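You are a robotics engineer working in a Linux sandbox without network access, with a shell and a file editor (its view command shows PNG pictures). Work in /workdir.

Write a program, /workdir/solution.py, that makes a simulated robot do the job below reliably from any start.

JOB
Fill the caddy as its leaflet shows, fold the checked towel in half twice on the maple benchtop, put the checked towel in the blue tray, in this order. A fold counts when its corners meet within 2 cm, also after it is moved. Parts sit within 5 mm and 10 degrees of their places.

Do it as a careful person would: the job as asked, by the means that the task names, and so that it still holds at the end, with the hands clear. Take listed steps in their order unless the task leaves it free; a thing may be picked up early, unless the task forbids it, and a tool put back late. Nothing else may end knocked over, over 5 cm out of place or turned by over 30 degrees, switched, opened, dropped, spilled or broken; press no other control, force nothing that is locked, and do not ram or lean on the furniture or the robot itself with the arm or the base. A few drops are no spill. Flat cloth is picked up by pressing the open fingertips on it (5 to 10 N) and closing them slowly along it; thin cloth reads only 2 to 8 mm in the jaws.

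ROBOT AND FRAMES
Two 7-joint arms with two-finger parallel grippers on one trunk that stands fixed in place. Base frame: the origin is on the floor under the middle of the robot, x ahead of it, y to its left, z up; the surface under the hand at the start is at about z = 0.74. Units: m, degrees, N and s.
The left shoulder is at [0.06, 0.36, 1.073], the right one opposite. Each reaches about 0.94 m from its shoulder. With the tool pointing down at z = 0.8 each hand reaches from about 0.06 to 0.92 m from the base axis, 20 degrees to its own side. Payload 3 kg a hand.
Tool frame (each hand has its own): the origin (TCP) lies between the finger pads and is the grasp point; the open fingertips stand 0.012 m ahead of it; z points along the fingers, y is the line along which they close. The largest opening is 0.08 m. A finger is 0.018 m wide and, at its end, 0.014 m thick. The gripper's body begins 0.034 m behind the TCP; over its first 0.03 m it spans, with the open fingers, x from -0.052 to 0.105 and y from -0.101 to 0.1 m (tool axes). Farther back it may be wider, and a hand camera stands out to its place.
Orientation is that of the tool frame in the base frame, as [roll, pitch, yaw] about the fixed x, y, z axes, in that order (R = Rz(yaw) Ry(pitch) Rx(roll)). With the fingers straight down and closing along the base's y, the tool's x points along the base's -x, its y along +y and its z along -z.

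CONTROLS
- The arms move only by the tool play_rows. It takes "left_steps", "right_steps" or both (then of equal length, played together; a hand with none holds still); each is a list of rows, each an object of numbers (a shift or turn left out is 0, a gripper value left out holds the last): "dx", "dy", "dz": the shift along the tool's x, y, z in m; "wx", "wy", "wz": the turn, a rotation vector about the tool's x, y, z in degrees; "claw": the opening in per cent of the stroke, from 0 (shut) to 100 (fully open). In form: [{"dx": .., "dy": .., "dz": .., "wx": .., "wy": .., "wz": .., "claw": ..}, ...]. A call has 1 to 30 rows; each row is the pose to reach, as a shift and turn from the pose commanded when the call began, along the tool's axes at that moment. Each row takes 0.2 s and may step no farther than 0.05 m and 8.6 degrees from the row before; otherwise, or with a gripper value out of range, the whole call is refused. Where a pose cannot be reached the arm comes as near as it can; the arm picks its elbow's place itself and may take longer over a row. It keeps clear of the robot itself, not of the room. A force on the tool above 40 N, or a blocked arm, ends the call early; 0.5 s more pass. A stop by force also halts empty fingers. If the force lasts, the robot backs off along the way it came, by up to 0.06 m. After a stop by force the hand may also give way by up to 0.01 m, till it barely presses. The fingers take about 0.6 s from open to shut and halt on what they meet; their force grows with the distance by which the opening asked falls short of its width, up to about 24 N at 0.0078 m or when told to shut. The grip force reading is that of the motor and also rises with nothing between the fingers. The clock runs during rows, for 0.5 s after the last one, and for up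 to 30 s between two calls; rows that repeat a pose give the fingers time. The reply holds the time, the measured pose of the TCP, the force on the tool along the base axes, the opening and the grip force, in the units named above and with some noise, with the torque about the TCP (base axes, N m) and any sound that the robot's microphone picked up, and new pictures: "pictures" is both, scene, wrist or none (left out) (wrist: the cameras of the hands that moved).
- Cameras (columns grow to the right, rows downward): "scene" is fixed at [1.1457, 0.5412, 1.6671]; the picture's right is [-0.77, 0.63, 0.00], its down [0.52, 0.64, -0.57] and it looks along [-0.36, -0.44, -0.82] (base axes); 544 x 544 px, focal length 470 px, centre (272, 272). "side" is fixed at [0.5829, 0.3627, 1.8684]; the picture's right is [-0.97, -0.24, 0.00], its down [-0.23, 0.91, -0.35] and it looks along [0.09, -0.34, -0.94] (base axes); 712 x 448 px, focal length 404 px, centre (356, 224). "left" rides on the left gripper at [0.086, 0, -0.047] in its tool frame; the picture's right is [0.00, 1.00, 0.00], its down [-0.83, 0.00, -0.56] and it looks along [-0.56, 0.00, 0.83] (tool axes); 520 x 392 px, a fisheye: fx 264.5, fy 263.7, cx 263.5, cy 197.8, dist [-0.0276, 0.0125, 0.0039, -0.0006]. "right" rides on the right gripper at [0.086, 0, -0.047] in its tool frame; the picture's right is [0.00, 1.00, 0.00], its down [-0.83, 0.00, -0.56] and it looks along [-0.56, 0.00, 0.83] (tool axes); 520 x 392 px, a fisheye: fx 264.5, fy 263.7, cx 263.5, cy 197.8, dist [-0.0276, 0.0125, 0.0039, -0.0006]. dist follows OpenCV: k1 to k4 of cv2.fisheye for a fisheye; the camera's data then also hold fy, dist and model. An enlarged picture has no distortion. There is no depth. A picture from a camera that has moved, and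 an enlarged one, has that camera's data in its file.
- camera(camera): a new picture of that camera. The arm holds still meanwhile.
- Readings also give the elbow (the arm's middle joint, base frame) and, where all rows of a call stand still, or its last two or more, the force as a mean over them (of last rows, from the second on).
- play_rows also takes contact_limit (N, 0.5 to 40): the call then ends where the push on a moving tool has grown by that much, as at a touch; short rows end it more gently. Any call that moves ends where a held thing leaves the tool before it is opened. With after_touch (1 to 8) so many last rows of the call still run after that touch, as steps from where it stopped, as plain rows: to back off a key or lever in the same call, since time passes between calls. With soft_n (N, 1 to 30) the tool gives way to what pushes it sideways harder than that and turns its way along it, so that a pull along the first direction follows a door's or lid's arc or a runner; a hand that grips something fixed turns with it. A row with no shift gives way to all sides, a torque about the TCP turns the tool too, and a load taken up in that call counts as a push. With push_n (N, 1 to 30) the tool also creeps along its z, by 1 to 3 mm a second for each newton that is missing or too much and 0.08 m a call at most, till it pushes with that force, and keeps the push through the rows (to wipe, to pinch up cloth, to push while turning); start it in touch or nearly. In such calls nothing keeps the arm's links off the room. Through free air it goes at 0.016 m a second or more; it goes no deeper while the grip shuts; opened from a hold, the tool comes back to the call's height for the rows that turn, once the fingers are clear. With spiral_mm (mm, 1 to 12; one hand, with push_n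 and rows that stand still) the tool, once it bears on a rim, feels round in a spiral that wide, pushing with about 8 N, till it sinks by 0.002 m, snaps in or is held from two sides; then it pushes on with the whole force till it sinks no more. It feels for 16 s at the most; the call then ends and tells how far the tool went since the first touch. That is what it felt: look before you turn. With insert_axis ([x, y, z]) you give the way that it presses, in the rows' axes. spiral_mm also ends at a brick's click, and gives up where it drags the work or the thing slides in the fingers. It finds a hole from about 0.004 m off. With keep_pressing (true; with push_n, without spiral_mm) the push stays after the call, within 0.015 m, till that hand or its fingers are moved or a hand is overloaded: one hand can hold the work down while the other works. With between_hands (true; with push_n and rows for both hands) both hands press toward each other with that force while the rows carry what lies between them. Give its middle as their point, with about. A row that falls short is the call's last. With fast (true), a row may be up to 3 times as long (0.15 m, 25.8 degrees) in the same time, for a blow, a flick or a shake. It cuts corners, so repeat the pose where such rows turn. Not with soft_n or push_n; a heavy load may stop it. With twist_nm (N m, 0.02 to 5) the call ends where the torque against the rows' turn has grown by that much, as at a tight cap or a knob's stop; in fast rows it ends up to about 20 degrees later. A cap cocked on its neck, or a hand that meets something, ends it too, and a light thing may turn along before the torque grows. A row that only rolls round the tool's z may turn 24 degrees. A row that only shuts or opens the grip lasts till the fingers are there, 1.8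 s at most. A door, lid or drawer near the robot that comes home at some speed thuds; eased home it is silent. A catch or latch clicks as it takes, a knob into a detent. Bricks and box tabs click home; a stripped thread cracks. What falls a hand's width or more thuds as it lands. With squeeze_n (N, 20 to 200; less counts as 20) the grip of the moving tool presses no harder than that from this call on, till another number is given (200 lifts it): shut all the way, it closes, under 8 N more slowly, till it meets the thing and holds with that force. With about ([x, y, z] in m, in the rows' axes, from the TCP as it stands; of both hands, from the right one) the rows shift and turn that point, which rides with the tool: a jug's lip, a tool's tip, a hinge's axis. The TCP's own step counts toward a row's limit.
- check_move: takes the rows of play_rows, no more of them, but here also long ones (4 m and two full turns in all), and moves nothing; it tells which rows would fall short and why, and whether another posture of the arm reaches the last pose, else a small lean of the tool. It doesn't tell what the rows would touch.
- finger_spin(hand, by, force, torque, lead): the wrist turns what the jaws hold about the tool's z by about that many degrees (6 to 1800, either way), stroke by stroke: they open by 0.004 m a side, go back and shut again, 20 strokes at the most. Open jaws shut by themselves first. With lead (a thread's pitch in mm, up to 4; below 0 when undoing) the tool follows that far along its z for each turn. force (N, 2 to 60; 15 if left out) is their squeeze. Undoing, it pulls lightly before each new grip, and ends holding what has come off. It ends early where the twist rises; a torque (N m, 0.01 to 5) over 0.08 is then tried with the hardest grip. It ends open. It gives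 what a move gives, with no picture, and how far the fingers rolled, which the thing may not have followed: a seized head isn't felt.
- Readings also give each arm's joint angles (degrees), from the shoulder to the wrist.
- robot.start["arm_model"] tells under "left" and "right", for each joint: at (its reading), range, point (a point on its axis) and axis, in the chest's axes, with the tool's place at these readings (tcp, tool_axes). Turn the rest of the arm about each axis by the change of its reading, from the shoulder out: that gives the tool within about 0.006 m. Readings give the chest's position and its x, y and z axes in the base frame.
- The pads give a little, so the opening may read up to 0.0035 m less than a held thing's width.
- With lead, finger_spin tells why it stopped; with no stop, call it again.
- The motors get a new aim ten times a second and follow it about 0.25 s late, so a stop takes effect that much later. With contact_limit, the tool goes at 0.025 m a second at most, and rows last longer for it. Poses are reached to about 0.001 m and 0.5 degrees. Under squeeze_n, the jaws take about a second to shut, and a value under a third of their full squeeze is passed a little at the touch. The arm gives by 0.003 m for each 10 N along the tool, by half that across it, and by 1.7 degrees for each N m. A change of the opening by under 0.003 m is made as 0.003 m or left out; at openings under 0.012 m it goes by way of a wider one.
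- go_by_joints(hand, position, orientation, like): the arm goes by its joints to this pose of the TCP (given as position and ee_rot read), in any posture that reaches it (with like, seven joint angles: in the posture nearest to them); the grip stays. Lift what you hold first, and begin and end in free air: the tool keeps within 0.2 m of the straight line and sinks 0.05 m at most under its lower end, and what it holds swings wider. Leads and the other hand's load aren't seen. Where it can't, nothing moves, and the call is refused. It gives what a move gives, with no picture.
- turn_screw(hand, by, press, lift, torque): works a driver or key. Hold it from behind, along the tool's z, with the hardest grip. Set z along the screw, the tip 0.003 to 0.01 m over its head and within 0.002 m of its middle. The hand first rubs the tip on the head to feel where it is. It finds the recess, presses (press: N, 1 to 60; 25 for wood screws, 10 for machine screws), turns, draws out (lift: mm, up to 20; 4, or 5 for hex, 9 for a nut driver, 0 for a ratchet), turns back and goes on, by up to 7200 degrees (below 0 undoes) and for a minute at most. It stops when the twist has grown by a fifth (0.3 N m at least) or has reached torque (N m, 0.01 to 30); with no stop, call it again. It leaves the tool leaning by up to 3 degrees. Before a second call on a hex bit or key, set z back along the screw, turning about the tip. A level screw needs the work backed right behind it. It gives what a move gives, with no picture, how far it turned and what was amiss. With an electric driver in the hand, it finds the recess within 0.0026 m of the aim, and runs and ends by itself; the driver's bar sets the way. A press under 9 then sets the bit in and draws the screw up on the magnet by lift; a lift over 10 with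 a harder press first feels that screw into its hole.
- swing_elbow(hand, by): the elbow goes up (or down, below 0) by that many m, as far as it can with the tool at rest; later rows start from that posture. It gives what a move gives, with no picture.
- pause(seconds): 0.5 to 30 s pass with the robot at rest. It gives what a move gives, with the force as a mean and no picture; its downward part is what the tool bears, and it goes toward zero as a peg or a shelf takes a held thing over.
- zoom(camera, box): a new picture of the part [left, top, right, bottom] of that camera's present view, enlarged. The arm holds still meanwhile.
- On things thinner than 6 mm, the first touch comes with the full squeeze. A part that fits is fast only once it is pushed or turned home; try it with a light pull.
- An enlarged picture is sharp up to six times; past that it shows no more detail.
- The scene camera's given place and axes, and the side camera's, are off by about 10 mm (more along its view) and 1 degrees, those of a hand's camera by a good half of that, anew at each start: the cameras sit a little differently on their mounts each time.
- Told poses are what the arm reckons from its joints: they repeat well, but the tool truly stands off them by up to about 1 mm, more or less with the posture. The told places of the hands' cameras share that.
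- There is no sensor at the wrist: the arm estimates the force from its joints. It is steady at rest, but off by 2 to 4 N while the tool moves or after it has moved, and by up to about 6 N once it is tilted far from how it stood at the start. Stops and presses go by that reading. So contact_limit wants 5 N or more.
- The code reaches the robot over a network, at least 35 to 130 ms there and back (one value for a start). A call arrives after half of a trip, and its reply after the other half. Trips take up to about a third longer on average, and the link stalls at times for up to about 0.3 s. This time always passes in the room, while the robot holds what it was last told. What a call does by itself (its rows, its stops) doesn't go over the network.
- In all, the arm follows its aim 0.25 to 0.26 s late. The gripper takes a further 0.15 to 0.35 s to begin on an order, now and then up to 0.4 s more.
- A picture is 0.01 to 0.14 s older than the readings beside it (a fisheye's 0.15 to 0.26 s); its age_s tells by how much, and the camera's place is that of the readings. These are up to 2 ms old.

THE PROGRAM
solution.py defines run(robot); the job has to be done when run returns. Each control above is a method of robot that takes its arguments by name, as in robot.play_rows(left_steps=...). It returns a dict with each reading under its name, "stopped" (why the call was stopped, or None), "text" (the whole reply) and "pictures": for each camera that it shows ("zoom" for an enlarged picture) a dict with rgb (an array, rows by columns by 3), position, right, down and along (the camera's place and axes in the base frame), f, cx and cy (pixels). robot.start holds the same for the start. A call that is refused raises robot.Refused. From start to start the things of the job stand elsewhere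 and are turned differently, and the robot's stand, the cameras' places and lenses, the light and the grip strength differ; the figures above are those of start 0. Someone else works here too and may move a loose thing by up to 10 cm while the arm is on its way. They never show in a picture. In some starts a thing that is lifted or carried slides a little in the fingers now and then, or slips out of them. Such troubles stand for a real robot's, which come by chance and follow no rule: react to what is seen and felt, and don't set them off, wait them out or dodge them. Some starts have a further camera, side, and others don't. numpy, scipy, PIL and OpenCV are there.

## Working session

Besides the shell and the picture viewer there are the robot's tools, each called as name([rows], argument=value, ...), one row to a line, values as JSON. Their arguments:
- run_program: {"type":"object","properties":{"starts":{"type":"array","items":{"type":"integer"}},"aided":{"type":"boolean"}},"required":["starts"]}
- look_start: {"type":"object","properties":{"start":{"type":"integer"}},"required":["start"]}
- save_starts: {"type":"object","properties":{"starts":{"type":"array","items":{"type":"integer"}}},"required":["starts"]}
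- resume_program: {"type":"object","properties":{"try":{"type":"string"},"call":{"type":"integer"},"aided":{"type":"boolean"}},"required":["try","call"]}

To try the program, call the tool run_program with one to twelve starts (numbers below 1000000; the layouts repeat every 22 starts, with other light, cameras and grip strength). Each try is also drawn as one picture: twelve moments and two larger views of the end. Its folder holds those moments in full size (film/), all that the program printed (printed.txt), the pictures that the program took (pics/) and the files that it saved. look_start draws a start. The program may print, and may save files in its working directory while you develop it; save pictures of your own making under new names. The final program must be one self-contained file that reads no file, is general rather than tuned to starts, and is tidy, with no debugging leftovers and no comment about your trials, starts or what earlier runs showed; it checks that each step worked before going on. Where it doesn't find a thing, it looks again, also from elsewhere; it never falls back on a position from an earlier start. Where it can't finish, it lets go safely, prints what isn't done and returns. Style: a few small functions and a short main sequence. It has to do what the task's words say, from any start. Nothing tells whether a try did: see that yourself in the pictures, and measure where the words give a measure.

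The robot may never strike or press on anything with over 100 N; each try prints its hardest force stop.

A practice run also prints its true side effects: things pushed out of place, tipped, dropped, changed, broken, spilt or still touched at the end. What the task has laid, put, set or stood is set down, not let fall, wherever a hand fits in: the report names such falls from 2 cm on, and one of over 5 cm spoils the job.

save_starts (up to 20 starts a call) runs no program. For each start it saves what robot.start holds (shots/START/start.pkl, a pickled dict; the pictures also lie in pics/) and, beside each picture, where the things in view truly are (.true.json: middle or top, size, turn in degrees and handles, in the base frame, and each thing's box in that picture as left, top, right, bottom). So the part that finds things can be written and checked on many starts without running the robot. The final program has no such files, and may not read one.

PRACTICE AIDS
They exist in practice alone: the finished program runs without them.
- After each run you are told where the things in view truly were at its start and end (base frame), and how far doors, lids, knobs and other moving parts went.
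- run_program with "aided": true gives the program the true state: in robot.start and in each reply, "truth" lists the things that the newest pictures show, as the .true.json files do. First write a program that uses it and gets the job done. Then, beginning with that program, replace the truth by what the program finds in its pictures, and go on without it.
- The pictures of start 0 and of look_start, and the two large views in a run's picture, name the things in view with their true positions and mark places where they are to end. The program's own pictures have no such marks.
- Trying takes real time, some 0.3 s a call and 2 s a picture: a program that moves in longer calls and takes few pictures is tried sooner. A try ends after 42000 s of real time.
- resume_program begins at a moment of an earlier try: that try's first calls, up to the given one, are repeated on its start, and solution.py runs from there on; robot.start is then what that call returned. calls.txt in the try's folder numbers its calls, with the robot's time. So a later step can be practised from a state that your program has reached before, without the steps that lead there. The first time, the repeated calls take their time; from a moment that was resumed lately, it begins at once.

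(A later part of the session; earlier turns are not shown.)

```bash
cd /workdir/dev; wc -l p*.py; cat p0_head.py p1_arms.py p2_see.py
```

```text
   31 p0_head.py
  117 p1_arms.py
  237 p2_see.py
  241 p3_caddy.py
  266 p4_towel.py
   37 p5_main.py
   53 plan1.py
  982 total
"""Fills the seasoning caddy, folds the checked towel in half twice and lays it in the blue tray."""
from collections import namedtuple
from itertools import product

import cv2
import numpy as np
from scipy.optimize import least_squares
from scipy.spatial.transform import Rotation

BENCH = 0.74
SIDE = {"left": 1, "right": -1}


class Mishap(Exception):
    """A step did not work."""


def expect(condition, complaint):
    if not condition:
        raise Mishap(complaint)


def turn(angle):
    c, s = np.cos(np.radians(angle)), np.sin(np.radians(angle))
    return np.array([[c, -s], [s, c]])


def wrap(angle, period=360):
    return (angle + period / 2) % period - period / 2


# The arms. A pose is x, y, z, yaw, pitch and roll; at zero angles the fingers point down, the camera is toward the robot.


def rotation(pose):
    return Rotation.from_euler("ZYX", np.asarray(pose, float)[..., 3:] + [180, 0, 180], degrees=True)


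def raised(pose, height):
    return np.add(pose, [0, 0, height, 0, 0, 0])


def at_height(pose, z):
    return raised(pose, z - pose[2])


def within_turn(hand, yaw):
    """The same yaw, counted within the range that the hand's wrist can turn through."""
    return wrap(yaw + 45 * SIDE[hand]) - 45 * SIDE[hand]


def spare_reach(hand, pose):
    fingers = rotation(pose).apply([0, 0, 1])
    arm = np.asarray(pose)[..., :3] - 0.207 * fingers - [0.06, 0.36 * SIDE[hand], 1.073]
    return 0.712 - np.hypot((arm * fingers).sum(-1), np.linalg.norm(np.cross(arm, fingers), axis=-1) - 0.088)


def finger(opening, side):
    """Points on a finger, in the tool's frame."""
    outline = [(0, 0.012), (0.014, 0.012), (0.014, -0.004), (0.02, -0.013), (0.026, -0.022), (0.026, -0.034)]
    return np.array([[x, side * (opening / 2 + y), z] for x in (-0.01, 0, 0.01) for y, z in outline])


def gripper(opening):
    """Points on the fingers, the gripper's body, its camera and the wrist, in the tool's frame."""
    body = [*product((-0.019, 0, 0.019), np.linspace(-0.1, 0.1, 17), [-0.034]),
            *product((-0.024, 0.024), np.linspace(-0.1, 0.1, 11), [-0.07]),
            *product((-0.055, -0.03), (-0.018, 0, 0.018), (-0.046, -0.083, -0.12, -0.16))]
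    camera = [[x, y, z] for y in (-0.014, 0, 0.014) for x, z in ((0.098, -0.049), (0.077, -0.062), (0.111, -0.07))]
    return np.vstack([finger(opening, 1), finger(opening, -1), body, camera])


class Arms:
    def __init__(self, robot):
        self.robot, self.reading, self.aims = robot, robot.start, {}
        self.mounts = {hand: np.zeros(6) for hand in SIDE}

    def call(self, control, **arguments):
        try:
            reply = getattr(self.robot, control)(**arguments)
        except self.robot.Refused as refusal:
            raise Mishap(f"{control} was refused: {refusal}")
        self.reading = {**self.reading, **reply}
        return reply

    def pose(self, hand):
        roll, pitch, yaw = self.reading[hand + "_ee_rot"]
        pose = np.r_[self.reading[hand + "_position"], within_turn(hand, yaw - 180), pitch, wrap(roll - 180)]
        aim = self.aims.get(hand, pose)
        return np.r_[pose[:3], aim[3:]] if (rotation(aim).inv() * rotation(pose)).magnitude() < 0.035 else pose

    def width(self, hand):
        return self.reading[hand + "_gripper_width"]

    def rows(self, hand, path, opening):
        back = Rotation.from_euler("xyz", self.reading[hand + "_ee_rot"], degrees=True).inv()
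        steps = np.c_[back.apply(path[:, :3] - self.pose(hand)[:3]), (back * rotation(path)).as_rotvec(degrees=True)]
        self.aims[hand] = path[-1]
        claw = {} if opening is None else {"claw": float(opening / 0.0008)}
        return [dict(zip(("dx", "dy", "dz", "wx", "wy", "wz"), step), **claw) for step in steps.tolist()]

    def move(self, routes, step=0.04, opening=None, hold=0, **feel):
        """Takes the hands through their poses together. With a contact limit, tells whether they touched something."""
        routes = {hand: np.vstack([self.pose(hand), route]) for hand, route in routes.items()}
        legs = np.abs(np.diff(list(routes.values()), axis=1))
        counts = np.maximum(np.linalg.norm(legs[..., :3], axis=-1) / step, legs[..., 3:].sum(-1) / 7.5).max(0)
        times = np.concatenate([leg + np.linspace(0, 1, int(count) + 2)[1:] for leg, count in enumerate(counts)]
                               + [[len(counts)] * hold])
        for first in range(0, len(times), 30):
            paths = {hand: np.transpose([np.interp(times[first:first + 30], range(len(route)), c) for c in route.T])
                     for hand, route in routes.items()}
            steps = {hand + "_steps": self.rows(hand, path, opening) for hand, path in paths.items()}
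            stop = self.call("play_rows", **steps, **feel)["stopped"]
            if stop:
                expect(feel and "left the tool" not in stop, stop)
                return True
            for hand, path in paths.items():
                if np.linalg.norm(self.pose(hand)[:3] - path[-1, :3]) > 0.015:
                    self.swing(hand, self.pose(hand), list(self.reading[hand + "_joint angles"]))
                    raise Mishap(f"the {hand} hand fell short")
        return False

    def swing(self, hand, pose, posture):
        self.aims[hand] = np.array(pose, float)
        stop = self.call("go_by_joints", hand=hand, position=self.aims[hand][:3].tolist(), like=posture,
                         orientation=rotation(pose).as_euler("xyz", degrees=True).tolist())["stopped"]
        expect(not stop, stop)

    def park(self, hand):
        self.swing(hand, [0.5, 0.45 * SIDE[hand], 1.03, 0, 0, 0], [0, 0, 0, 125, 0, 58, 0])

    def grip(self, hands, opening):
        self.call("play_rows", **{hand + "_steps": [{"claw": float(opening / 0.0008)}] * 2 for hand in hands})

    def look(self, hand):
        pose, picture = self.pose(hand), self.call("camera", camera=hand)["pictures"][hand]
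        fingers = [np.vstack([finger(self.width(hand), side), [[0.012, side * 0.07, -0.06]]]) for side in (1, -1)]
        return View(picture, self.mounts[hand], [rotation(pose).apply(points) + pose[:3] for points in fingers])

    def overlook(self, hand, y):
        """Four views straight down on a part of the bench, from different places and with the camera turned."""
        views = []
        for x, yaw, pitch in ((0.7, -80, -30), (0.645, 0, -20), (0.695, 90, -30), (0.74, 170, -30)):
            self.move({hand: [[x, y, 0.98, -SIDE[hand] * yaw, pitch, 0]]}, opening=0.08, hold=2)
            views.append(self.look(hand))
        return views


# The things' shapes, given in mm. A spot is x, y, height above the bench, heading, tilt and twist.

Shape = namedtuple("Shape", "lines solid colour symmetry lettered", defaults=[False])
Find = namedtuple("Find", "spot quality")


def rectangle(length, width, z, x=0, y=0, corner=0):
    angles = np.radians(np.arange(5, 360, 10))
    around = np.c_[np.cos(angles), np.sin(angles)]
    xy = np.sign(around) * [length / 2 - corner, width / 2 - corner] + corner * around + [x, y]
    return np.c_[xy, np.full(len(xy), z)] / 1000


def ring(diameter, z, x=0, y=0):
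    return rectangle(diameter, diameter, z, x, y, diameter / 2)


def pot(sections, colour, symmetry=1):
    return Shape(sections[-1:], np.vstack(sections), colour, symmetry)


def scoop(length, bowl, height, colour):
    middle = (bowl - length) / 2
    lines = [ring(bowl - 3.5, height + 0.5, middle), rectangle(length - bowl, 13, height - 1.5, bowl / 2)]
    return Shape(lines, np.vstack([ring(bowl - 1, z, middle) for z in (0, height)]), colour, 360, True)


ANY = (-9, 9)
PALE = ((-0.1, 1), (-0.2, -0.08), (0.15, 0.3))
SHAPES = {
    "mustard pot": pot([ring(52, 0), ring(53.5, 56), ring(50.5, 76.5)], (ANY, (-0.15, 0.1), (-2, -0.27))),
    "cayenne tin": pot([rectangle(29, 42, 0), rectangle(29.6, 42, 78)], (ANY, (0.5, 2), (-0.2, 0.2)), 180),
    "cornstarch shaker": pot([ring(48, 0), ring(48, 86.5)], PALE),
    "salt shaker": pot([ring(33.5, 0), ring(34.4, 40), ring(28.7, 66)], PALE),
    "tablespoon": scoop(90, 37, 20, ((-3, -0.3), (-0.2, 0), (0.05, 0.4))),
    "teaspoon": scoop(79, 26, 16, ((-3, 0.1), (0.25, 1.2), (-2, -0.1))),
    "caddy": Shape([rectangle(260, 76, 26, 0, 30), rectangle(260, 60, 12, 0, -38), ring(59, 26, -89.6, 30),
                    rectangle(36, 49.5, 26, -25.5, 30), ring(54.4, 26, 36.6, 30), ring(40.6, 26, 100.5, 30),
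                    ring(40.4, 12, -90.3, -40), rectangle(11, 18.5, 12, -21.1, -40), ring(31, 12, 36.3, -40),
                    rectangle(11, 18.5, 12, 100.2, -40)], None, (ANY, (0.06, 0.2), (-0.2, -0.05)), 360),
    "tray": Shape([rectangle(275, 235, 20, corner=17)], None, (ANY, (-2, -0.35), (0.5, 2)), 180),
}


def placed(points, spot):
    return Rotation.from_euler("ZYZ", spot[3:], degrees=True).apply(points) + spot[:3] + [0, 0, BENCH]


def along(loop, gap=0.003):
    """Evenly spaced points on a closed line, each with a neighbour a little further on."""
    loop = np.vstack([loop, loop[0]])
    run = np.r_[0, np.cumsum(np.linalg.norm(np.diff(loop, axis=0), axis=1))]
    at = np.arange(gap / 2, run[-1], gap)
    return np.stack([np.transpose([np.interp(at + ahead, run, c) for c in loop.T]) for ahead in (0, 0.0005)], 1)


def field(x0, x1, y0, y1, cell):
    return np.stack(np.meshgrid(np.arange(x0, x1, cell), np.arange(y0, y1, cell), indexing="ij"), -1)


def hull(points):
    return cv2.convexHull(points.astype(np.float32), clockwise=True, returnPoints=False)[:, 0]


# Seeing

WIDE = (0.012, 0.008, 0.005, 0.003, 0.002, 0.0015)  # how far from a shape's lines edges are sought, round by round


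class View:
    """A hand camera's picture. Its colours are brightness, redness and blueness against the bench's wood."""

    def __init__(self, picture, mount, fingers):
        self.picture, self.mount = picture, mount
        self.axes = np.array([picture[axis] for axis in ("right", "down", "along")])
        self.logs = cv2.GaussianBlur(np.log(picture["rgb"].astype(np.float32) + 10), (0, 0), 0.8)
        hidden = np.linalg.norm(field(0, self.logs.shape[0], 0, self.logs.shape[1], 1) - [picture["cy"], picture["cx"]], axis=-1)
        hidden = (hidden > picture["f"]).astype(np.uint8)
        for points in fingers:
            cv2.fillConvexPoly(hidden, cv2.convexHull(self.pixels(points).astype(np.int32)), 1)
        self.logs[cv2.dilate(hidden, np.ones((11, 11))) > 0] = np.nan
        self.wood = 0
        bench = self.chart(field(0.55, 1.02, -0.68, 0.68, 0.006), 0).reshape(-1, 3)
        bench = bench[bench[:, 1] > bench[:, 2] + 0.12]
        self.wood = np.median(bench, 0)
        for reach in (0.15, 0.1, 0.06):
            self.wood = np.median(bench[np.linalg.norm((bench - self.wood)[:, 1:], axis=1) < reach], 0)

    def local(self, points):
        told = (points - self.picture["position"]) @ self.axes.T
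        return (told - self.mount[:3]) @ Rotation.from_rotvec(self.mount[3:]).as_matrix()

    def pixels(self, points):
        lens, local = self.picture, self.local(points)
        across = np.linalg.norm(local[..., :2], axis=-1, keepdims=True) + 1e-9
        angle = np.minimum(np.arctan2(across, local[..., 2:]), 1.5)
        radius = angle * np.polyval(np.r_[lens["dist"][::-1], 1], angle ** 2)
        return local[..., :2] / across * radius * [lens["f"], lens["fy"]] + [lens["cx"], lens["cy"]]

    def sample(self, pixels):
        return cv2.remap(self.logs, pixels.astype(np.float32), None, cv2.INTER_LINEAR, borderValue=[np.nan] * 3)

    def chart(self, grid, height):
        """The colours on a level plane at that height above the bench."""
        red, green, blue = np.moveaxis(self.sample(self.pixels(np.insert(grid, 2, BENCH + height, -1))), -1, 0)
        return np.stack([green, red - green, blue - green], -1) - self.wood


def likeness(chart, colour):
    return np.exp(-(((chart - np.clip(chart, *np.transpose(colour))) / [0.2, 0.06, 0.06]) ** 2).sum(-1))


def clues(charts, colour):
    """Where the charts have edges, by their doubled angle, and where they have the colour."""
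    dx, dy = np.gradient(charts + charts[..., :1] * [0, 1, 1], axis=(1, 2))
    edge = np.stack([(dx ** 2 - dy ** 2).sum(-1), (2 * dx * dy).sum(-1)])
    layers = np.array([*edge / (np.hypot(*edge) + 0.01), likeness(charts, colour)], np.float32)
    layers = np.nansum(layers, 1) / np.maximum(np.isfinite(layers).sum(1), len(charts) / 2)
    return [cv2.GaussianBlur(layer, (0, 0), 0.8) for layer in layers.astype(np.float32)]


def stencil(lines, heading):
    """The clues that level lines, given in cells, leave at this heading."""
    half = int(max(np.linalg.norm(line[..., :2], axis=-1).max() for line in lines)) + 2
    kernel = np.zeros((3, 2 * half + 1, 2 * half + 1), np.float32)
    for line in lines:
        points = line[..., :2] @ turn(heading).T
        cells = np.round(points[:, 0] + half).astype(np.int32)
        normals = -np.exp(2j * np.angle((points[:, 1] - points[:, 0]) @ [1, 1j]))
        kernel[:2, cells[:, 0], cells[:, 1]] = normals.real, normals.imag
        cv2.fillPoly(kernel[2], [cells[:, ::-1].copy()], 1)
    kernel[2] *= sum(map(len, lines)) / kernel[2].sum()
    return kernel


def level_lines(shape, stance):
    if not stance[1]:
        return [line + [0, 0, stance[0]] for line in shape.lines]
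    solid = placed(shape.solid, np.r_[0, 0, 0, 0, stance[1:]])[:, :2]
    return [np.insert(solid[hull(solid)], 2, stance[0], 1)]


def search(shape, views, area, stance, count):
    """The spots in the area where the shape shows best, in a stance of height, tilt and twist."""
    cell, stride = (0.004, 4) if shape.solid is None else (0.002, 8)
    grid, levels, headings = field(*area, cell), {}, range(0, 360 if stance[1] else shape.symmetry, stride)
    for line in level_lines(shape, stance):
        levels.setdefault(line[0, 2], []).append(along(line, cell) / cell)
    seen = {z: clues(np.array([view.chart(grid, z) for view in views]), shape.colour) for z in levels}
    scores = np.array([sum(cv2.filter2D(layer, -1, kernel, borderType=cv2.BORDER_CONSTANT)
                           for z in levels for layer, kernel in zip(seen[z], stencil(levels[z], heading)))
                       for heading in headings])
    for _ in range(count):
        best, row, column = np.unravel_index(scores.argmax(), scores.shape)
        yield np.r_[grid[row, column], stance[0], headings[best], stance[1:]]
        scores[:, np.linalg.norm(grid - grid[row, column], axis=-1) < 0.015] = -np.inf


def edges(shape, spot, view, reach):
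    """Points of the shape's lines and outline, their normals in the picture, the edges seen by them, and their count."""
    loops = [] if spot[4] else list(shape.lines)
    if shape.solid is not None:
        local = view.local(placed(shape.solid, spot))
        loops.append(shape.solid[hull(local[:, :2] / local[:, 2:])])
    points = np.vstack([along(loop) for loop in loops])
    here, ahead = view.pixels(placed(points[:, 0], spot)), view.pixels(placed(points[:, 1], spot))
    normals = (ahead - here) @ turn(-90)
    normals /= np.linalg.norm(normals, axis=1, keepdims=True) + 1e-9
    scale = view.picture["f"] / np.linalg.norm(placed(points[:, 0], spot).mean(0) - view.picture["position"])
    shifts = np.linspace(-1, 1, 25)
    across = here[:, None] + (reach * scale + 1) * shifts[:, None] * normals[:, None]
    outward = view.sample(across + normals[:, None]) - view.sample(across - normals[:, None])
    contrast = np.linalg.norm(outward, axis=-1) * (outward[..., 2] > 0 if shape.lettered else 1)
    peaks = (contrast[:, 1:-1] > np.maximum(contrast[:, :-2], 0.09)) & (contrast[:, 1:-1] >= contrast[:, 2:])
    merit = np.where(peaks, np.sqrt(contrast[:, 1:-1]) * (1.3 - shifts[1:-1] ** 2), 0)
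    found, seen = peaks.any(1), across[np.arange(len(across)), merit.argmax(1) + 1]
    return points[found, 0], normals[found] / scale, seen[found], np.isfinite(contrast[:, 12]).sum()


def misses(matches, spot, views):
    return np.concatenate([((view.pixels(placed(points, spot)) - seen) * normals).sum(1)
                           for (points, normals, seen, _), view in zip(matches, views)])


def tint(shape, spot, views):
    """How much of the shape's top has its colour."""
    line = along(level_lines(shape, spot[[2, 4, 5]])[0])[:, 0]
    inside = (line.mean(0) + np.multiply.outer([0.4, 0.8], line - line.mean(0)))[..., :2] @ turn(spot[3]).T + spot[:2]
    alike = np.array([likeness(view.chart(inside, line[0, 2]), shape.colour) for view in views])
    return np.nansum(alike) / max(np.isfinite(alike).sum(), 20)


def fit(shape, spot, views, free_height=False, reaches=WIDE[2:], tinted=True):
    """The spot refined on the edges in the views, and how well edges and colour bear it out, from 0 to 1."""
    units = np.array([1, 1, free_height, 1000 * (shape.symmetry > 1 or spot[4] > 0), 0, 0])
    for reach in reaches:
        matches = [edges(shape, spot, view, reach) for view in views]
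        result = least_squares(lambda step: np.r_[0.3 * step, misses(matches, spot + step * units, views)],
                               np.zeros(6), loss="cauchy", f_scale=reach / 3, gtol=1e-12)
        spot = spot + result.x * units
    share = (np.abs(result.fun[6:]) < 0.0012).sum() / max(sum(match[3] for match in matches), 30)
    return Find(spot, share * min(2 * tint(shape, spot, views), 1) if tinted else share)


def find(shape, views, area, stances=((0, 0, 0),), **options):
    return max((fit(shape, spot, views, **options) for stance in stances for spot in search(shape, views, area, stance, 3)),
               key=lambda found: found.quality)


def adjust(spots, matches, views, reach):
    """Corrects the mount of the views' camera, and the spots of the matched things, until they suit the matches."""
    mount, before = views[0].mount, np.array([spots[name] for name in matches])
    units = np.array([[1, 1, 0, 1000 * (SHAPES[name].symmetry > 1), 0, 0] for name in matches])

    def errors(values):
        mount[:] = values[:6]
        spots.update(zip(matches, before + values[6:].reshape(-1, 6) * units))
        return np.concatenate([0.1 * values] + [misses(matches[name], spots[name], views) for name in matches])

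    errors(least_squares(errors, np.r_[mount, np.zeros(units.size)], loss="cauchy", f_scale=reach / 3, gtol=1e-12).x)


def refine(spots, names, views):
    for reach in WIDE[2:]:
        matches = {name: [edges(SHAPES[name], spots[name], view, reach) for view in views] for name in names}
        adjust(spots, matches, views, reach)


def calibrate(spots, name, views, area):
    """Finds the thing in each view alone, and corrects the camera's mount until the views agree on one spot."""
    shape, stances = SHAPES[name], [(-0.01, 0, 0), (0.01, 0, 0)]
    views[0].mount[:] = 0
    finds = [find(shape, [view], area, stances, free_height=True, reaches=WIDE[1:-1]) for view in views]
    spots[name] = max(finds, key=lambda found: found.quality).spot * [1, 1, 0, 1, 0, 0]
    alone = [np.r_[spot[:3], spots[name][3] + wrap(spot[3] - spots[name][3], shape.symmetry), 0, 0] for spot, _ in finds]
    adjust(spots, {name: [edges(shape, spot, view, 0.002) for spot, view in zip(alone, views)]}, views, 0.012)
    refine(spots, [name], views)
```

```bash
cd /workdir/dev; cat p3_caddy.py p4_towel.py p5_main.py
```

```text
# Filling the caddy. A grip is a pose told from a spot's place and heading.

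POTS = {"mustard pot": (-0.0896, 0.03), "cayenne tin": (-0.0255, 0.03), "cornstarch shaker": (0.0366, 0.03),
        "salt shaker": (0.1005, 0.03)}
SEATS = {**POTS, "tablespoon": (-0.0638, -0.04), "teaspoon": (0.0628, -0.04)}  # in the leaflet's order
PARTS_AREA = (0.5, 1.03, -0.7, 0.14)
CLEAR, ROUNDS = BENCH + 0.19, 14
Plan = namedtuple("Plan", "pick put goal width")


def seat(spots, name):
    return np.r_[placed(np.r_[SEATS[name], 0], spots["caddy"])[:2], 0.006, spots["caddy"][3], 0, 0]


def seated(spots, name):
    if name not in spots:
        return False
    off = spots[name] - seat(spots, name)
    return np.hypot(*off[:2]) < 0.004 and off[2] < 0.0035 and abs(wrap(off[3], SHAPES[name].symmetry)) < 8 and not off[4]


def find_lying(shape, views, last):
    """A toppled pot. Its top is the end that lies away from where it stood, or the way it pointed if it lay before."""
    stances = [(np.ptp(shape.solid[:, twist // 90]) / 2, 90, twist) for twist in range(0, shape.symmetry, 90)]
    near = np.clip(np.repeat(last[:2], 2) + [-0.2, 0.2, -0.2, 0.2], [0.53, 0.7, -0.69, -0.5], [0.8, 0.97, 0, 0.2])
    spot, quality = find(shape._replace(colour=(ANY, *shape.colour[1:])), views, near, stances, reaches=WIDE)
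    axis = turn(spot[3]) @ [shape.solid[:, 2].max(), 0]
    if axis @ (turn(last[3])[:, 0] if last[4] else spot[:2] + axis / 2 - last[:2]) < 0:
        spot = spot + np.r_[axis, 0, 180, 0, 0]
    return Find(spot, quality * (quality > 0.42))


def locate(spots, name, views):
    """Brings the thing's spot up to date, and tells whether it was seen."""
    shape, free = SHAPES[name], name in SEATS
    finds = [fit(shape, spots[name], views, free and not spots[name][4])] if name in spots else []
    if not finds or finds[0].quality < 0.6:
        finds.append(find(shape, views, PARTS_AREA, [(0, 0, 0), (0.012, 0, 0)][:1 + free], free_height=free))
    if name in spots and name in POTS and max(found.quality for found in finds) < 0.6:
        finds.append(find_lying(shape, views, spots[name]))
    spot, quality = max(finds, key=lambda found: found.quality)
    if free and not spot[4]:
        on_caddy = room(placed(np.zeros(3), spot * [1, 1, 0, 1, 1, 1]) + [0, 0, 0.006], {"caddy": spots["caddy"]}) < 0
        spot[2] = max(spot[2], 0.006) * on_caddy
    if quality > 0.35:
        spots[name] = spot
    return quality > 0.35


def survey(arms, spots, y):
    """Looks from above, and gives the names of the things that were seen."""
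    views = arms.overlook("right", y)
    afresh = "caddy" not in spots or not locate(spots, "caddy", views)
    if afresh:
        calibrate(spots, "caddy", views, PARTS_AREA)
    seen = [name for name in ("caddy", *SEATS) if locate(spots, name, views)]
    if afresh and seen:
        refine(spots, seen, views)
    return seen


def confirm(arms, name, spot):
    found = fit(SHAPES[name], spot, [arms.look("right")], tinted=False)
    expect(found.quality > 0.25 + 0.15 * (name != "caddy" and not spot[4]), f"the {name} is not where it should be")
    return found.spot


def gripping(spot, grips):
    poses = np.array(grips, float)
    poses[..., :2] = poses[..., :2] @ turn(spot[3]).T
    poses[..., :4] += spot[:4] + [0, 0, BENCH, 0]
    poses[..., 3] = within_turn("right", poses[..., 3])
    return poses


def room(points, others):
    """How far the points are from the bench and the other things."""
    gap = points[..., 2] - BENCH + 0.01
    for name, spot in others.items():
        shape = SHAPES[name]
        local = (points - placed(np.zeros(3), spot)) @ Rotation.from_euler("ZYZ", spot[3:], degrees=True).as_matrix()
        for block in shape.lines[:2] if shape.symmetry == 360 else [shape.solid]:
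            outside = np.maximum(block.min(0) * [1, 1, 0] - local, local - block.max(0))
            if shape.symmetry == 1:
                outside[..., 0] = np.hypot(local[..., 0], local[..., 1]) - block[:, 0].max()
            gap = np.minimum(gap, outside.max(-1))
    return gap


def ease(poses, opening, others):
    """The margin that each pose leaves to the other things and to the arm's limits."""
    points = gripper(opening) @ rotation(poses).as_matrix().transpose(0, 2, 1) + poses[:, None, :3]
    wrist = poses[:, 3] - np.degrees(np.arctan2(poses[:, 1] + 0.36, poses[:, 0] - 0.06))
    margins = [room(points, others).min(1), 0.8 * spare_reach("right", poses) + 0.004, (150 - np.abs(wrist - 45)) / 300]
    return np.minimum(np.min(margins, 0), 0.012) - 4e-5 * np.abs(poses[:, 4:]).sum(1) - 5e-6 * np.abs(poses[:, 3])


def next_move(spots, name, others):
    """Where the part goes next, its width in the jaws, and sets of grips to take it and to leave it with."""
    shape, spot = SHAPES[name], spots[name]
    top = shape.solid[:, 2].max()
    if spot[4]:
        return rescue(shape, spot, others)
    if name in POTS:
        turns, width = [range(0, 360, 10)] if shape.symmetry == 1 else [[90], [270]], np.ptp(shape.solid[:, 0])
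        grips = [[[0, 0, top - depth, yaw, lean, 0] for yaw in yaws]
                 for yaws, lean, depth in product(turns, range(-35, 36, 5), (0.017, 0.013, 0.009))]
    else:
        grips, width = [[[x, 0, top + 0.004, yaw, 0, roll * (1 if yaw else -1)]]
                        for x, yaw, roll in product((0.005, 0.011, 0.017), (0, 180), (10, 15, 20, 25))], 0.012
    return seat(spots, name), width, zip(grips, grips)


def rescue(shape, spot, others):
    """The move for a toppled pot: it is stood up where it lies or, without room for that, laid ready elsewhere."""
    top, width = shape.solid[:, 2].max(), np.ptp(shape.solid[:, int(spot[5] == 0)])
    pick, put = [[top - 0.017, 0, 0.004, 0, -45, 0]], [[0, 0, top - 0.017, 0, 45, 0]]

    def upright(lying):
        return np.r_[lying[:2], 0, lying[3] + lying[5], 0, 0]

    def freedom(lying):
        poses = np.vstack([gripping(lying, pick), gripping(lying * [1, 1, 0, 1, 0, 0], put)])
        return min(ease(poses, width + 0.016, others).min(), room(placed(shape.solid, lying), others).min())

    if abs(wrap(spot[3] + 90, 180)) < 30 and freedom(spot) > 0.004:
        return upright(spot), width, [(pick, np.subtract(put, [0, 0, 0, spot[5], 0, 0]))]
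    places = [np.r_[place, spot[2], heading, spot[4:]]
              for place, heading in product(field(0.62, 0.72, -0.5, -0.15, 0.03).reshape(-1, 2), (-90, 90))]
    goal = max(places, key=lambda place: freedom(place) - 0.01 * np.hypot(*(place - spot)[:2]))
    grips = [[[top / 2, 0, 0.004, yaw, lean, roll]] for yaw, lean, roll in product((0, 180), range(-25, 26, 5), (-15, 0, 15))]
    return goal, width, zip(grips, grips)


def plan_move(spots, name):
    others = {key: spot for key, spot in spots.items() if key != name}
    goal, width, choices = next_move(spots, name, others)
    best = -np.inf
    for picks, puts in choices:
        start, end = gripping(spots[name], picks), gripping(goal, puts)
        taking, leaving = ease(start, width + 0.016, others)[:, None], ease(end, width + 0.008, others)
        merit = np.minimum(taking, leaving) + 0.1 * (taking + leaving) - 1e-5 * np.abs(start[:, 3:4] - end[:, 3])
        merit -= 0.4 * picks[0][2]
        if merit.max() > best:
            pick, put = np.unravel_index(merit.argmax(), merit.shape)
            best, plan, margin = merit.max(), Plan(picks[pick], puts[put], goal, width), taking[pick, 0]
    expect(margin > -0.015, f"the hand cannot get at the {name}")
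    return plan


def holds_part(arms, width):
    return abs(arms.width("right") - width + 0.002) < 0.006


def pick_up(arms, spots, name, plan):
    hover = at_height(gripping(spots[name], plan.pick), CLEAR)
    halfway = (arms.pose("right") + hover) / 2 * [1, 1, 1, 1, 0, 0]
    arms.move({"right": [halfway, hover]}, opening=plan.width + 0.016, hold=2)
    spots[name] = confirm(arms, name, spots[name])
    pose = gripping(spots[name], plan.pick)
    arms.move({"right": [raised(pose, 0.04)]}, step=0.02, hold=2)
    expect(np.hypot(*(confirm(arms, name, spots[name]) - spots[name])[:2]) < 0.005, f"the {name} has moved")
    expect(lower(arms, pose, 8) < 0.004, f"something is in the way to the {name}")
    arms.grip(["right"], 0)
    expect(holds_part(arms, plan.width), f"the fingers missed the {name}")
    return pose


def lower(arms, pose, force=6):
    """Goes gently down to the pose, and tells how far above it the hand came to rest."""
    arms.move({"right": [pose]}, step=0.005, contact_limit=force)
    return arms.pose("right")[2] - pose[2]


def carry(arms, pose, width, lift):
    here = arms.pose("right")
    level = max(pose[2] + lift, here[2])
    arms.move({"right": [at_height(here, level)]}, step=0.015)
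    arms.move({"right": [at_height(pose, level), raised(pose, 0.035)]}, step=0.025, hold=2)
    expect(holds_part(arms, width), "the part has slipped out")


def insert(arms, pose):
    """Lowers the held part into its pocket, feeling for it if the part lands on the rim."""
    if all(lower(arms, raised(pose, -0.005), force) > 0.015 for force in (6, 15)):
        down = rotation(pose).inv().apply([0, 0, -1]).tolist()
        arms.call("play_rows", right_steps=[{}] * 5, push_n=9, spiral_mm=4, insert_axis=down)
        expect(arms.pose("right")[2] < pose[2] + 0.011, "the part does not go into its pocket")


def let_go(arms, width):
    arms.grip(["right"], min(width + 0.008, 0.08))
    arms.move({"right": [at_height(arms.pose("right"), CLEAR)]}, step=0.02, hold=2)


def move_part(arms, spots, name):
    """Takes the part to its pocket; a toppled one is first laid ready and stood up, one move at a time."""
    plan, into_caddy = plan_move(spots, name), not spots[name][4]
    lift = 0.105 if name in POTS and np.hypot(*(plan.goal - spots[name])[:2]) > 0.01 else 0.035
    taken, goal = pick_up(arms, spots, name, plan), plan.goal
    try:
        carry(arms, gripping(goal, plan.put), plan.width, lift)
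        if into_caddy:
            spots["caddy"] = confirm(arms, "caddy", spots["caddy"])
            goal = seat(spots, name)
            arms.move({"right": [raised(gripping(goal, plan.put), 0.032)]}, hold=1)
            insert(arms, gripping(goal, plan.put))
        else:
            lower(arms, raised(gripping(goal, plan.put), -0.012))
    except Mishap:
        spots[name] = spots[name] + (arms.pose("right") - taken) * [1, 1, 0, 1, 0, 0]
        arms.grip(["right"], 0)
        if holds_part(arms, plan.width):
            carry(arms, taken, plan.width, lift)
            lower(arms, raised(taken, -0.005))
        raise
    spots[name] = goal
    let_go(arms, plan.width)
    spots[name] = confirm(arms, name, goal)


def fill_caddy(arms):
    spots = {}
    for attempt in range(ROUNDS):
        seen = survey(arms, spots, (-0.28, -0.28, -0.2, -0.4)[attempt % 4])
        loose = [name for name in SEATS if name not in seen or not seated(spots, name)]
        if not loose:
            arms.park("right")
            return spots["caddy"]
        try:
            for name in loose:
                expect("caddy" in seen and name in seen, f"the caddy or the {name} was not seen")
                move_part(arms, spots, name)
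                if not seated(spots, name):
                    break
        except Mishap as mishap:
            print(f"Looking again: {mishap}.")
            let_go(arms, arms.width("right"))
    raise Mishap("not in the caddy: " + ", ".join(loose))



# The towel. Before each fold its near hem hangs a little over the bench's edge, so that the jaws can take it by its faces.

CHECK, HALF_WIDTH = 0.0392, 0.157
MARGINS = {"free": 0.035, "other": 0.023}  # from each short hem to the first red stripe
OVERHANG, JAWS_OUT, INSET, STACK_INSET = 0.021, 0.015, 0.016, 0.025
TRAY_AREA, TOWEL_VIEW = (0.5, 1.05, 0.1, 0.7), [0.62, 0.08, 1.02, 0, -8, 0]
ELBOW_OUT = [-40, 60, 58, 140, -145, 65, 35]
Lane = namedtuple("Lane", "edge middle")


def find_tray(arms):
    for y in (0.39, 0.3, 0.48):
        spots, views = {}, arms.overlook("left", y)
        calibrate(spots, "tray", views, TRAY_AREA)
        if fit(SHAPES["tray"], spots["tray"], views).quality > 0.5:
            arms.park("left")
            return spots["tray"]
    raise Mishap("the tray was not seen")


def free_lane(arms, caddy, tray):
    """The bench's front edge, and the middle of the room between the caddy and the tray."""
    arms.move({"right": [TOWEL_VIEW]}, hold=2)
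    grid = field(0.45, 0.65, -0.2, 0.3, 0.001)
    wood = (np.abs(arms.look("right").chart(grid, 0)[..., 2]) < 0.09).mean(1)
    right, left = (placed(np.vstack(SHAPES[name].lines), spot)[:, 1] for name, spot in (("caddy", caddy), ("tray", tray)))
    return Lane(grid[np.argmax(wood > wood.max() / 2), 0, 0], np.clip((right.max() + left.min()) / 2, 0.01, 0.08))


def towel(view, lane, height=0.002):
    """The points of the bench that the towel covers, and the redness of each."""
    grid = field(lane.edge + 0.005, 1.05, -0.3, 0.65, 0.001)
    _, redness, blueness = np.moveaxis(view.chart(grid, height), -1, 0)
    cloth = cv2.morphologyEx((np.abs(blueness - 0.2) < 0.11).astype(np.uint8), cv2.MORPH_OPEN, np.ones((5, 5)))
    checks = cloth * (redness > 0.3)
    expect(checks.sum() > 150, "the towel was not seen")
    patches = cv2.connectedComponents(cloth * cv2.dilate(cloth * (redness > 0.05), np.ones((75, 75))))[1]
    chosen = patches == np.bincount(patches[checks > 0]).argmax()
    return grid[chosen], redness[chosen]


def outermost(view, lane, direction, height=0.002):
    points = towel(view, lane, height)[0]
    return points[np.argmax(points @ turn(direction)[:, 0])]


def front_corner(view, lane, side, hem, overhang=OVERHANG, height=0.002):
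    """Where a drooping corner would lie if it were flat, told by a stripe that is followed from the towel's middle."""
    points, redness = towel(view, lane, height)
    near = points[:, 0] < lane.edge + 0.005 + 2 * CHECK
    x, out, redness = points[near, 0], side * points[near, 1], redness[near]
    rows = np.unique(x)
    expect(len(rows) > 70, "the towel does not reach the bench's edge")
    border = np.polyfit(rows, [out[x == row].max() - 0.003 for row in rows], 1)
    waves, end = (redness - redness.mean()) * np.exp(2j * np.pi * x / CHECK), lane.edge - overhang
    for inset in np.arange(3, -0.5, -0.5):
        strip = np.abs((np.polyval(border, x) - out) / CHECK - inset - 0.5) < 0.5
        end += wrap(np.angle(waves[strip].sum()) * CHECK / (2 * np.pi) - MARGINS[hem] - end, CHECK) * (strip.sum() > 2000)
    return np.array([end, side * np.polyval(border, end)])


def bearing(vector):
    return np.degrees(np.arctan2(vector[1], vector[0]))


def leaning(hand, x, y, z, yaw):
    """The most upright pose in which the hand reaches that far."""
    axis = np.cross([x - 0.06, y - 0.36 * SIDE[hand], 0], [0, 0, 1])
    for lean in range(0, 61, 2):
        tilted = Rotation.from_rotvec(axis / np.linalg.norm(axis) * lean, degrees=True) * rotation([0, 0, 0, yaw, 0, 0])
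        angles = wrap(tilted.as_euler("ZYX", degrees=True) - [180 + yaw, 0, 180]) + [yaw, 0, 0]
        if spare_reach(hand, np.r_[x, y, z, angles]) > 0.008:
            break
    return np.r_[x, y, z, angles]


def facing(hand, x, y, z, tilt):
    """A pose with the camera on the outer side and the fingers tilted forward, splayed a little to spare the wrist."""
    splay = turn(tilt) @ [9, 0]
    return np.array([x, y, z, SIDE[hand] * (splay[1] - 90), -splay[0], -SIDE[hand] * tilt])


def level(x, y, z, spin=0):
    return np.array([x, y, z, 90, spin, 90])


def draw(arms, routes, step=0.02, hold=0):
    """Moves hands that hold the towel."""
    arms.move(routes, step=step, hold=hold)
    expect(all(arms.width(hand) > 0.0007 for hand in routes), "the towel has slipped out")


def draw_hem(arms, origins, stations, **options):
    """Moves both hands through stations of forward shift, height and tilt."""
    draw(arms, {hand: [facing(hand, x + ahead, y, BENCH + height, tilt) for ahead, height, tilt in stations]
                for hand, (x, y) in origins.items()}, **options)


def pinch(arms, hand, pose, opening, slide):
    """Presses the open fingertips on the cloth and shuts them slowly along it. Tells whether they hold it."""
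    arms.move({hand: [raised(pose, 0.012)]}, step=0.03, opening=opening)
    arms.move({hand: [raised(pose, -0.008)]}, step=0.004, contact_limit=5)
    rows = [{"claw": opening / 0.0008 * (1 - shut), "dy": -slide * shut} for shut in np.clip(np.arange(-2, 14) / 10, 0, 1).tolist()]
    arms.call("play_rows", push_n=7, **{hand + "_steps": rows})
    arms.move({hand: [raised(arms.pose(hand), 0.006)]}, hold=2)
    return arms.width(hand) > 0.0007


def pinch_corner(arms, hand, lane, viewpoint, direction, grip, opening=0.036, slide=0, height=0.002):
    """Pinches the corner that points in the direction, at the pose which grip gives for it and the first view."""
    for attempt in range(4):
        arms.move({hand: [at_height(arms.pose(hand), viewpoint[2]), viewpoint]}, opening=opening, hold=2)
        view = arms.look(hand)
        corner = outermost(view, lane, direction, height)
        arms.move({hand: [raised(grip(corner, view), 0.08)]}, hold=2)
        nearer = outermost(arms.look(hand), lane, direction, height)
        if np.linalg.norm(nearer - corner) < 0.015 and pinch(arms, hand, grip(nearer, view), opening, slide):
            return nearer
    raise Mishap("the towel could not be pinched")


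def lay_tail(arms, lane, origins, hem):
    """Hangs the towel in front of the bench and drags it on until its tail overhangs just enough. Gives the tail's corners."""
    shifts, afresh = np.array([0.305, 0.305]), True
    for _ in range(7):
        if afresh:
            draw_hem(arms, origins, [(-0.04, 0.39, 0), (-0.04, 0.19, 0), (0.09, 0.16, 0)], step=0.03)
        draw_hem(arms, {hand: np.add(origins[hand], [shift, 0]) for hand, shift in zip(SIDE, shifts)},
                 [(-0.057, 0.11, 10), (0, 0.075, 20), (0, 0.075, 20), (-0.067, 0.135, 10), (-0.152, 0.17, 0)], hold=2)
        tail = {hand: front_corner(arms.look(hand), lane, side, hem, OVERHANG + 0.01 * afresh) for hand, side in SIDE.items()}
        excess = np.array([lane.edge - OVERHANG - tail[hand][0] for hand in SIDE])
        rucked = excess.max() <= 0.004 and tail["left"][1] - tail["right"][1] < 2 * HALF_WIDTH - 0.012
        afresh = excess.min() < -0.008 or rucked
        if afresh:
            shifts = np.full(2, shifts.mean() + excess.min() - 0.005)
        elif excess.max() > 0.004:
            shifts += 1.3 * excess - 0.4 * excess[::-1] - 0.002
        else:
            return tail
    raise Mishap("the towel does not lie straight")


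def spread(arms, lane):
    """Lifts the towel by the two corners of its free hem and drags it flat over the bench's edge."""
    along_hem, inward = 0.042, 0.037

    def near_grip(corner, view):
        heading = bearing(outermost(view, lane, 45) - corner)
        return leaning("right", *corner + turn(heading) @ [along_hem, -inward], BENCH + 0.013, heading)

    def far_grip(corner, view):
        heading = bearing(corner - arms.pose("right")[:2]) - 7
        return leaning("left", *corner + turn(heading) @ [-along_hem, -inward], BENCH + 0.013, heading - 180)

    pinch_corner(arms, "right", lane, TOWEL_VIEW, 135, near_grip)
    draw(arms, {"right": [raised(arms.pose("right"), 0.02), [lane.edge + 0.095, 0.1, BENCH + 0.045, 15, 0, -20]]}, step=0.015)
    pinch_corner(arms, "left", lane, [0.8, 0.24, 0.98, -160, -20, 0], 65, far_grip)
    half = HALF_WIDTH - along_hem - 0.003
    draw(arms, {hand: [raised(arms.pose(hand), 0.035)] + [
        leaning(hand, *turn(angle) @ [0, side * half] + [lane.edge + ahead, y], BENCH + height, angle - 90 * side)
        for ahead, y, height, angle in ((0.17, 0.1, 0.16, -60), (0.13, 0.06, 0.31, -30), (0.07, lane.middle, 0.4, 0))]
        for hand, side in SIDE.items()})
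    lay_tail(arms, lane, {hand: [lane.edge - inward - 0.006, lane.middle + side * half] for hand, side in SIDE.items()}, "other")
    origins = {hand: arms.pose(hand)[:2] for hand in SIDE}
    draw_hem(arms, origins, [(0.085, 0.135, 10), (0.14, 0.075, 20), (0.15, 0.04, 20)])
    arms.grip(SIDE, 0.04)
    arms.move({hand: [raised(arms.pose(hand), 0.06)] for hand in SIDE}, step=0.012)
    arms.move({hand: [facing(hand, lane.edge + 0.07, lane.middle + side * 0.14, BENCH + 0.18, 0)] for hand, side in SIDE.items()})


def see_corner(arms, hand, lane, y, hem, height=0.002):
    arms.swing(hand, facing(hand, lane.edge - 0.05, y, BENCH + 0.11, 50), ELBOW_OUT)
    return front_corner(arms.look(hand), lane, SIDE[hand], hem, height=height)


def take_hem(arms, lane, places):
    """Shuts the jaws on the faces of the overhanging hem."""
    for stations, step in (([(-0.055, 0.02, 75), (-0.025, 0.005, 80)], 0.04), ([(0, 0.003, 80)], 0.01)):
        arms.move({hand: [facing(hand, lane.edge - JAWS_OUT + ahead, y, BENCH + height, tilt) for ahead, height, tilt in stations]
                   for hand, y in places.items()}, step=step, opening=0.045)
    arms.grip(places, 0)


def fold_forward(arms, lane):
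    """The first fold: the near corners are lifted, and come down on the far ones. Gives the lower layer's corners."""
    held = {hand: see_corner(arms, hand, lane, lane.middle + side * 0.14, "other") for hand, side in SIDE.items()}
    leads = {hand: lane.edge - JAWS_OUT - held[hand][0] for hand in SIDE}
    expect(min(leads.values()) > -0.005, "the towel does not hang far enough over the edge")
    places = {hand: held[hand][1] - side * INSET for hand, side in SIDE.items()}
    take_hem(arms, lane, places)
    origins = {hand: [lane.edge - leads[hand], places[hand]] for hand in SIDE}
    draw_hem(arms, origins, [(0, 0.06, 60), (0.02, 0.21, 20)], step=0.03)
    tail = lay_tail(arms, lane, origins, "free")
    shift = np.mean([tail[hand][1] - held[hand][1] for hand in SIDE]) + 0.006
    goals = {hand: [tail[hand][0] + leads[hand] + 0.007 - 0.0035 * side, places[hand] + shift] for hand, side in SIDE.items()}
    draw_hem(arms, goals, [(0.105, 0.15, 25), (0.045, 0.1, 50)], step=0.015)
    draw_hem(arms, goals, [(0.012, 0.055, 65), (0, 0.025, 72)], step=0.009)
    arms.grip(SIDE, 0.012)
    arms.move({hand: [arms.pose(hand) + [-0.04, 0, 0.005, 0, 0, 0]] for hand in SIDE}, step=0.008)
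    return tail


def turn_over(start, end):
    """A hand's way over a fold. It ends with a low pull that draws the upper layer taut."""
    share = np.linspace(0, 1, 25)[1:, None]
    landing = end - [0, 0.025, 0, 0, 0, 0]
    way = start + (landing - start) * share
    radius = (landing[1] - start[1]) / 2
    way[:, 1:3] = np.c_[start[1] + radius * (1 - np.cos(np.pi * share)), way[:, 2:3] + 0.9 * radius * np.sin(np.pi * share)]
    return [*way, (landing + end) / 2, end]


def fold_sideways(arms, lane, under):
    """The second fold: the right pair of corners is turned over onto the left pair, while the left hand leads the crease."""
    upper = {hand: see_corner(arms, hand, lane, under[hand][1] - side * INSET, "other", 0.005) for hand, side in SIDE.items()}
    expect(all(np.linalg.norm(upper[hand] - under[hand]) < 0.018 for hand in SIDE), "the first fold is askew")
    left, right = ((upper[hand] + under[hand]) / 2 for hand in SIDE)
    start = level(lane.edge - JAWS_OUT, right[1] + INSET, BENCH + 0.004)
    end = level(start[0] + left[0] - right[0] - 0.01, left[1] - INSET + 0.006, BENCH + 0.024, -180)
    arms.move({"right": [start + [-0.045, 0, 0.006, 0, 0, 0]]}, opening=0.04)
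    arms.move({"right": [start]}, step=0.01)
    arms.grip(["right"], 0)
    corner = pinch_corner(arms, "left", lane, [lane.edge + 0.14, start[1] + 0.05, 0.93, -180, 0, 0], -45,
                          lambda corner, view: np.r_[corner + [-0.012, 0.002], BENCH + 0.016, -180, 0, 5], 0.04, 0.02, 0.008)
    crease = arms.pose("left")
    across = np.array([crease[0] + end[0] - start[0], 2 * (corner[1] + HALF_WIDTH) - crease[1], BENCH + 0.033, -180, 0, -10])
    draw(arms, {"right": turn_over(raised(start, 0.004), end), "left": turn_over(crease, across)}, step=0.04)
    arms.grip(["left"], 0.04)
    arms.move({"left": [across + [0, 0.01, 0.004, 0, 0, 20], across + [0, 0.055, 0.008, 0, 0, 20], [lane.edge + 0.09, end[1] + 0.04, 0.92, -180, 0, 0]]}, step=0.015)
    arms.grip(["right"], 0.012)
    arms.move({"right": [end - [0.04, 0, 0, 0, 0, 0]]}, step=0.008)
    arms.move({"right": [level(lane.edge - 0.07, 0.1, 0.85, -150), level(0.48, -0.25, 0.95)]})
    arms.park("right")
    top = see_corner(arms, "left", lane, left[1] - STACK_INSET, "free", 0.009)
    expect(np.linalg.norm(top - left) < 0.022, "the second fold is askew")
    return top


def over_tray(tray, ahead, height, tilt):
    heading = wrap(tray[3], 180)
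    place = tray[:2] + turn(heading) @ [ahead, HALF_WIDTH / 2 - STACK_INSET]
    return facing("left", *place, BENCH + height, tilt) + [0, 0, 0, heading, 0, 0]


def lay_in_tray(arms, lane, corner, tray):
    """Takes all four layers by their hem and lays them down in the tray, the crease first."""
    y = corner[1] - STACK_INSET
    take_hem(arms, lane, {"left": y})
    draw_hem(arms, {"left": [lane.edge, y]}, [(0.02, 0.07, 55), (0.07, 0.16, 25), (0.13, 0.26, 5)])
    for attempt in range(5):
        draw(arms, {"left": [over_tray(tray, -0.09, 0.26 + 0.02 * attempt, 10)]}, step=0.03, hold=3)
        spot, quality = find(SHAPES["tray"], [arms.look("left")], TRAY_AREA)
        if quality > 0.3:
            moved, tray = np.hypot(*(spot - tray)[:2]) > 0.02, spot
            if not moved:
                break
    expect(quality > 0.3, "the tray was not seen")
    stations = [(0.075, 0.23, 40), (0.075, 0.18, 40), (0.015, 0.125, 25), (-0.045, 0.065, 25), (-0.075, 0.028, 25)]
    draw(arms, {"left": [over_tray(tray, *station) for station in stations]}, step=0.013)
    arms.grip(["left"], 0.03)
    arms.move({"left": [over_tray(tray, -0.095, 0.06, 25), over_tray(tray, -0.05, 0.24, 5)]}, step=0.012, hold=2)
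    view = arms.look("left")
    tray = find(SHAPES["tray"], [view], TRAY_AREA).spot
    inside = (np.abs((towel(view, lane, 0.015)[0] - tray[:2]) @ turn(tray[3])) < [0.137, 0.117]).all(1)
    expect(inside.mean() > 0.95, "the towel does not lie within the tray")


def stand_down(arms):
    """Sets down on the bench what the hands still hold, and takes them away."""
    holding = [hand for hand in SIDE if 0.0007 < arms.width(hand) < 0.01]
    for hand in SIDE:
        arms.move({hand: [at_height(arms.pose(hand), max(arms.pose(hand)[2], BENCH + 0.12))]})
    if holding:
        arms.move({hand: [facing(hand, 0.7, arms.pose(hand)[1], z, 0) for z in (BENCH + 0.2, BENCH + 0.04)] for hand in holding})
        arms.grip(holding, 0.04)
        arms.move({hand: [raised(arms.pose(hand), 0.15)] for hand in holding})
    for hand in SIDE:
        arms.park(hand)


def run(robot):
    arms = Arms(robot)
    undone = ["fill the caddy", "fold the towel twice", "put the towel in the tray"]
    try:
        for hand in SIDE:
            arms.park(hand)
        caddy = fill_caddy(arms)
        undone.pop(0)
        tray = find_tray(arms)
        lane = free_lane(arms, caddy, tray)
        spread(arms, lane)
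        under = fold_forward(arms, lane)
        corner = fold_sideways(arms, lane, under)
        undone.pop(0)
        lay_in_tray(arms, lane, corner, tray)
        arms.park("left")
    except Mishap as mishap:
        print(f"Stopped: {mishap}. Not done: {', '.join(undone)}.")
        try:
            stand_down(arms)
        except Mishap:
            arms.grip(SIDE, 0.04)
```

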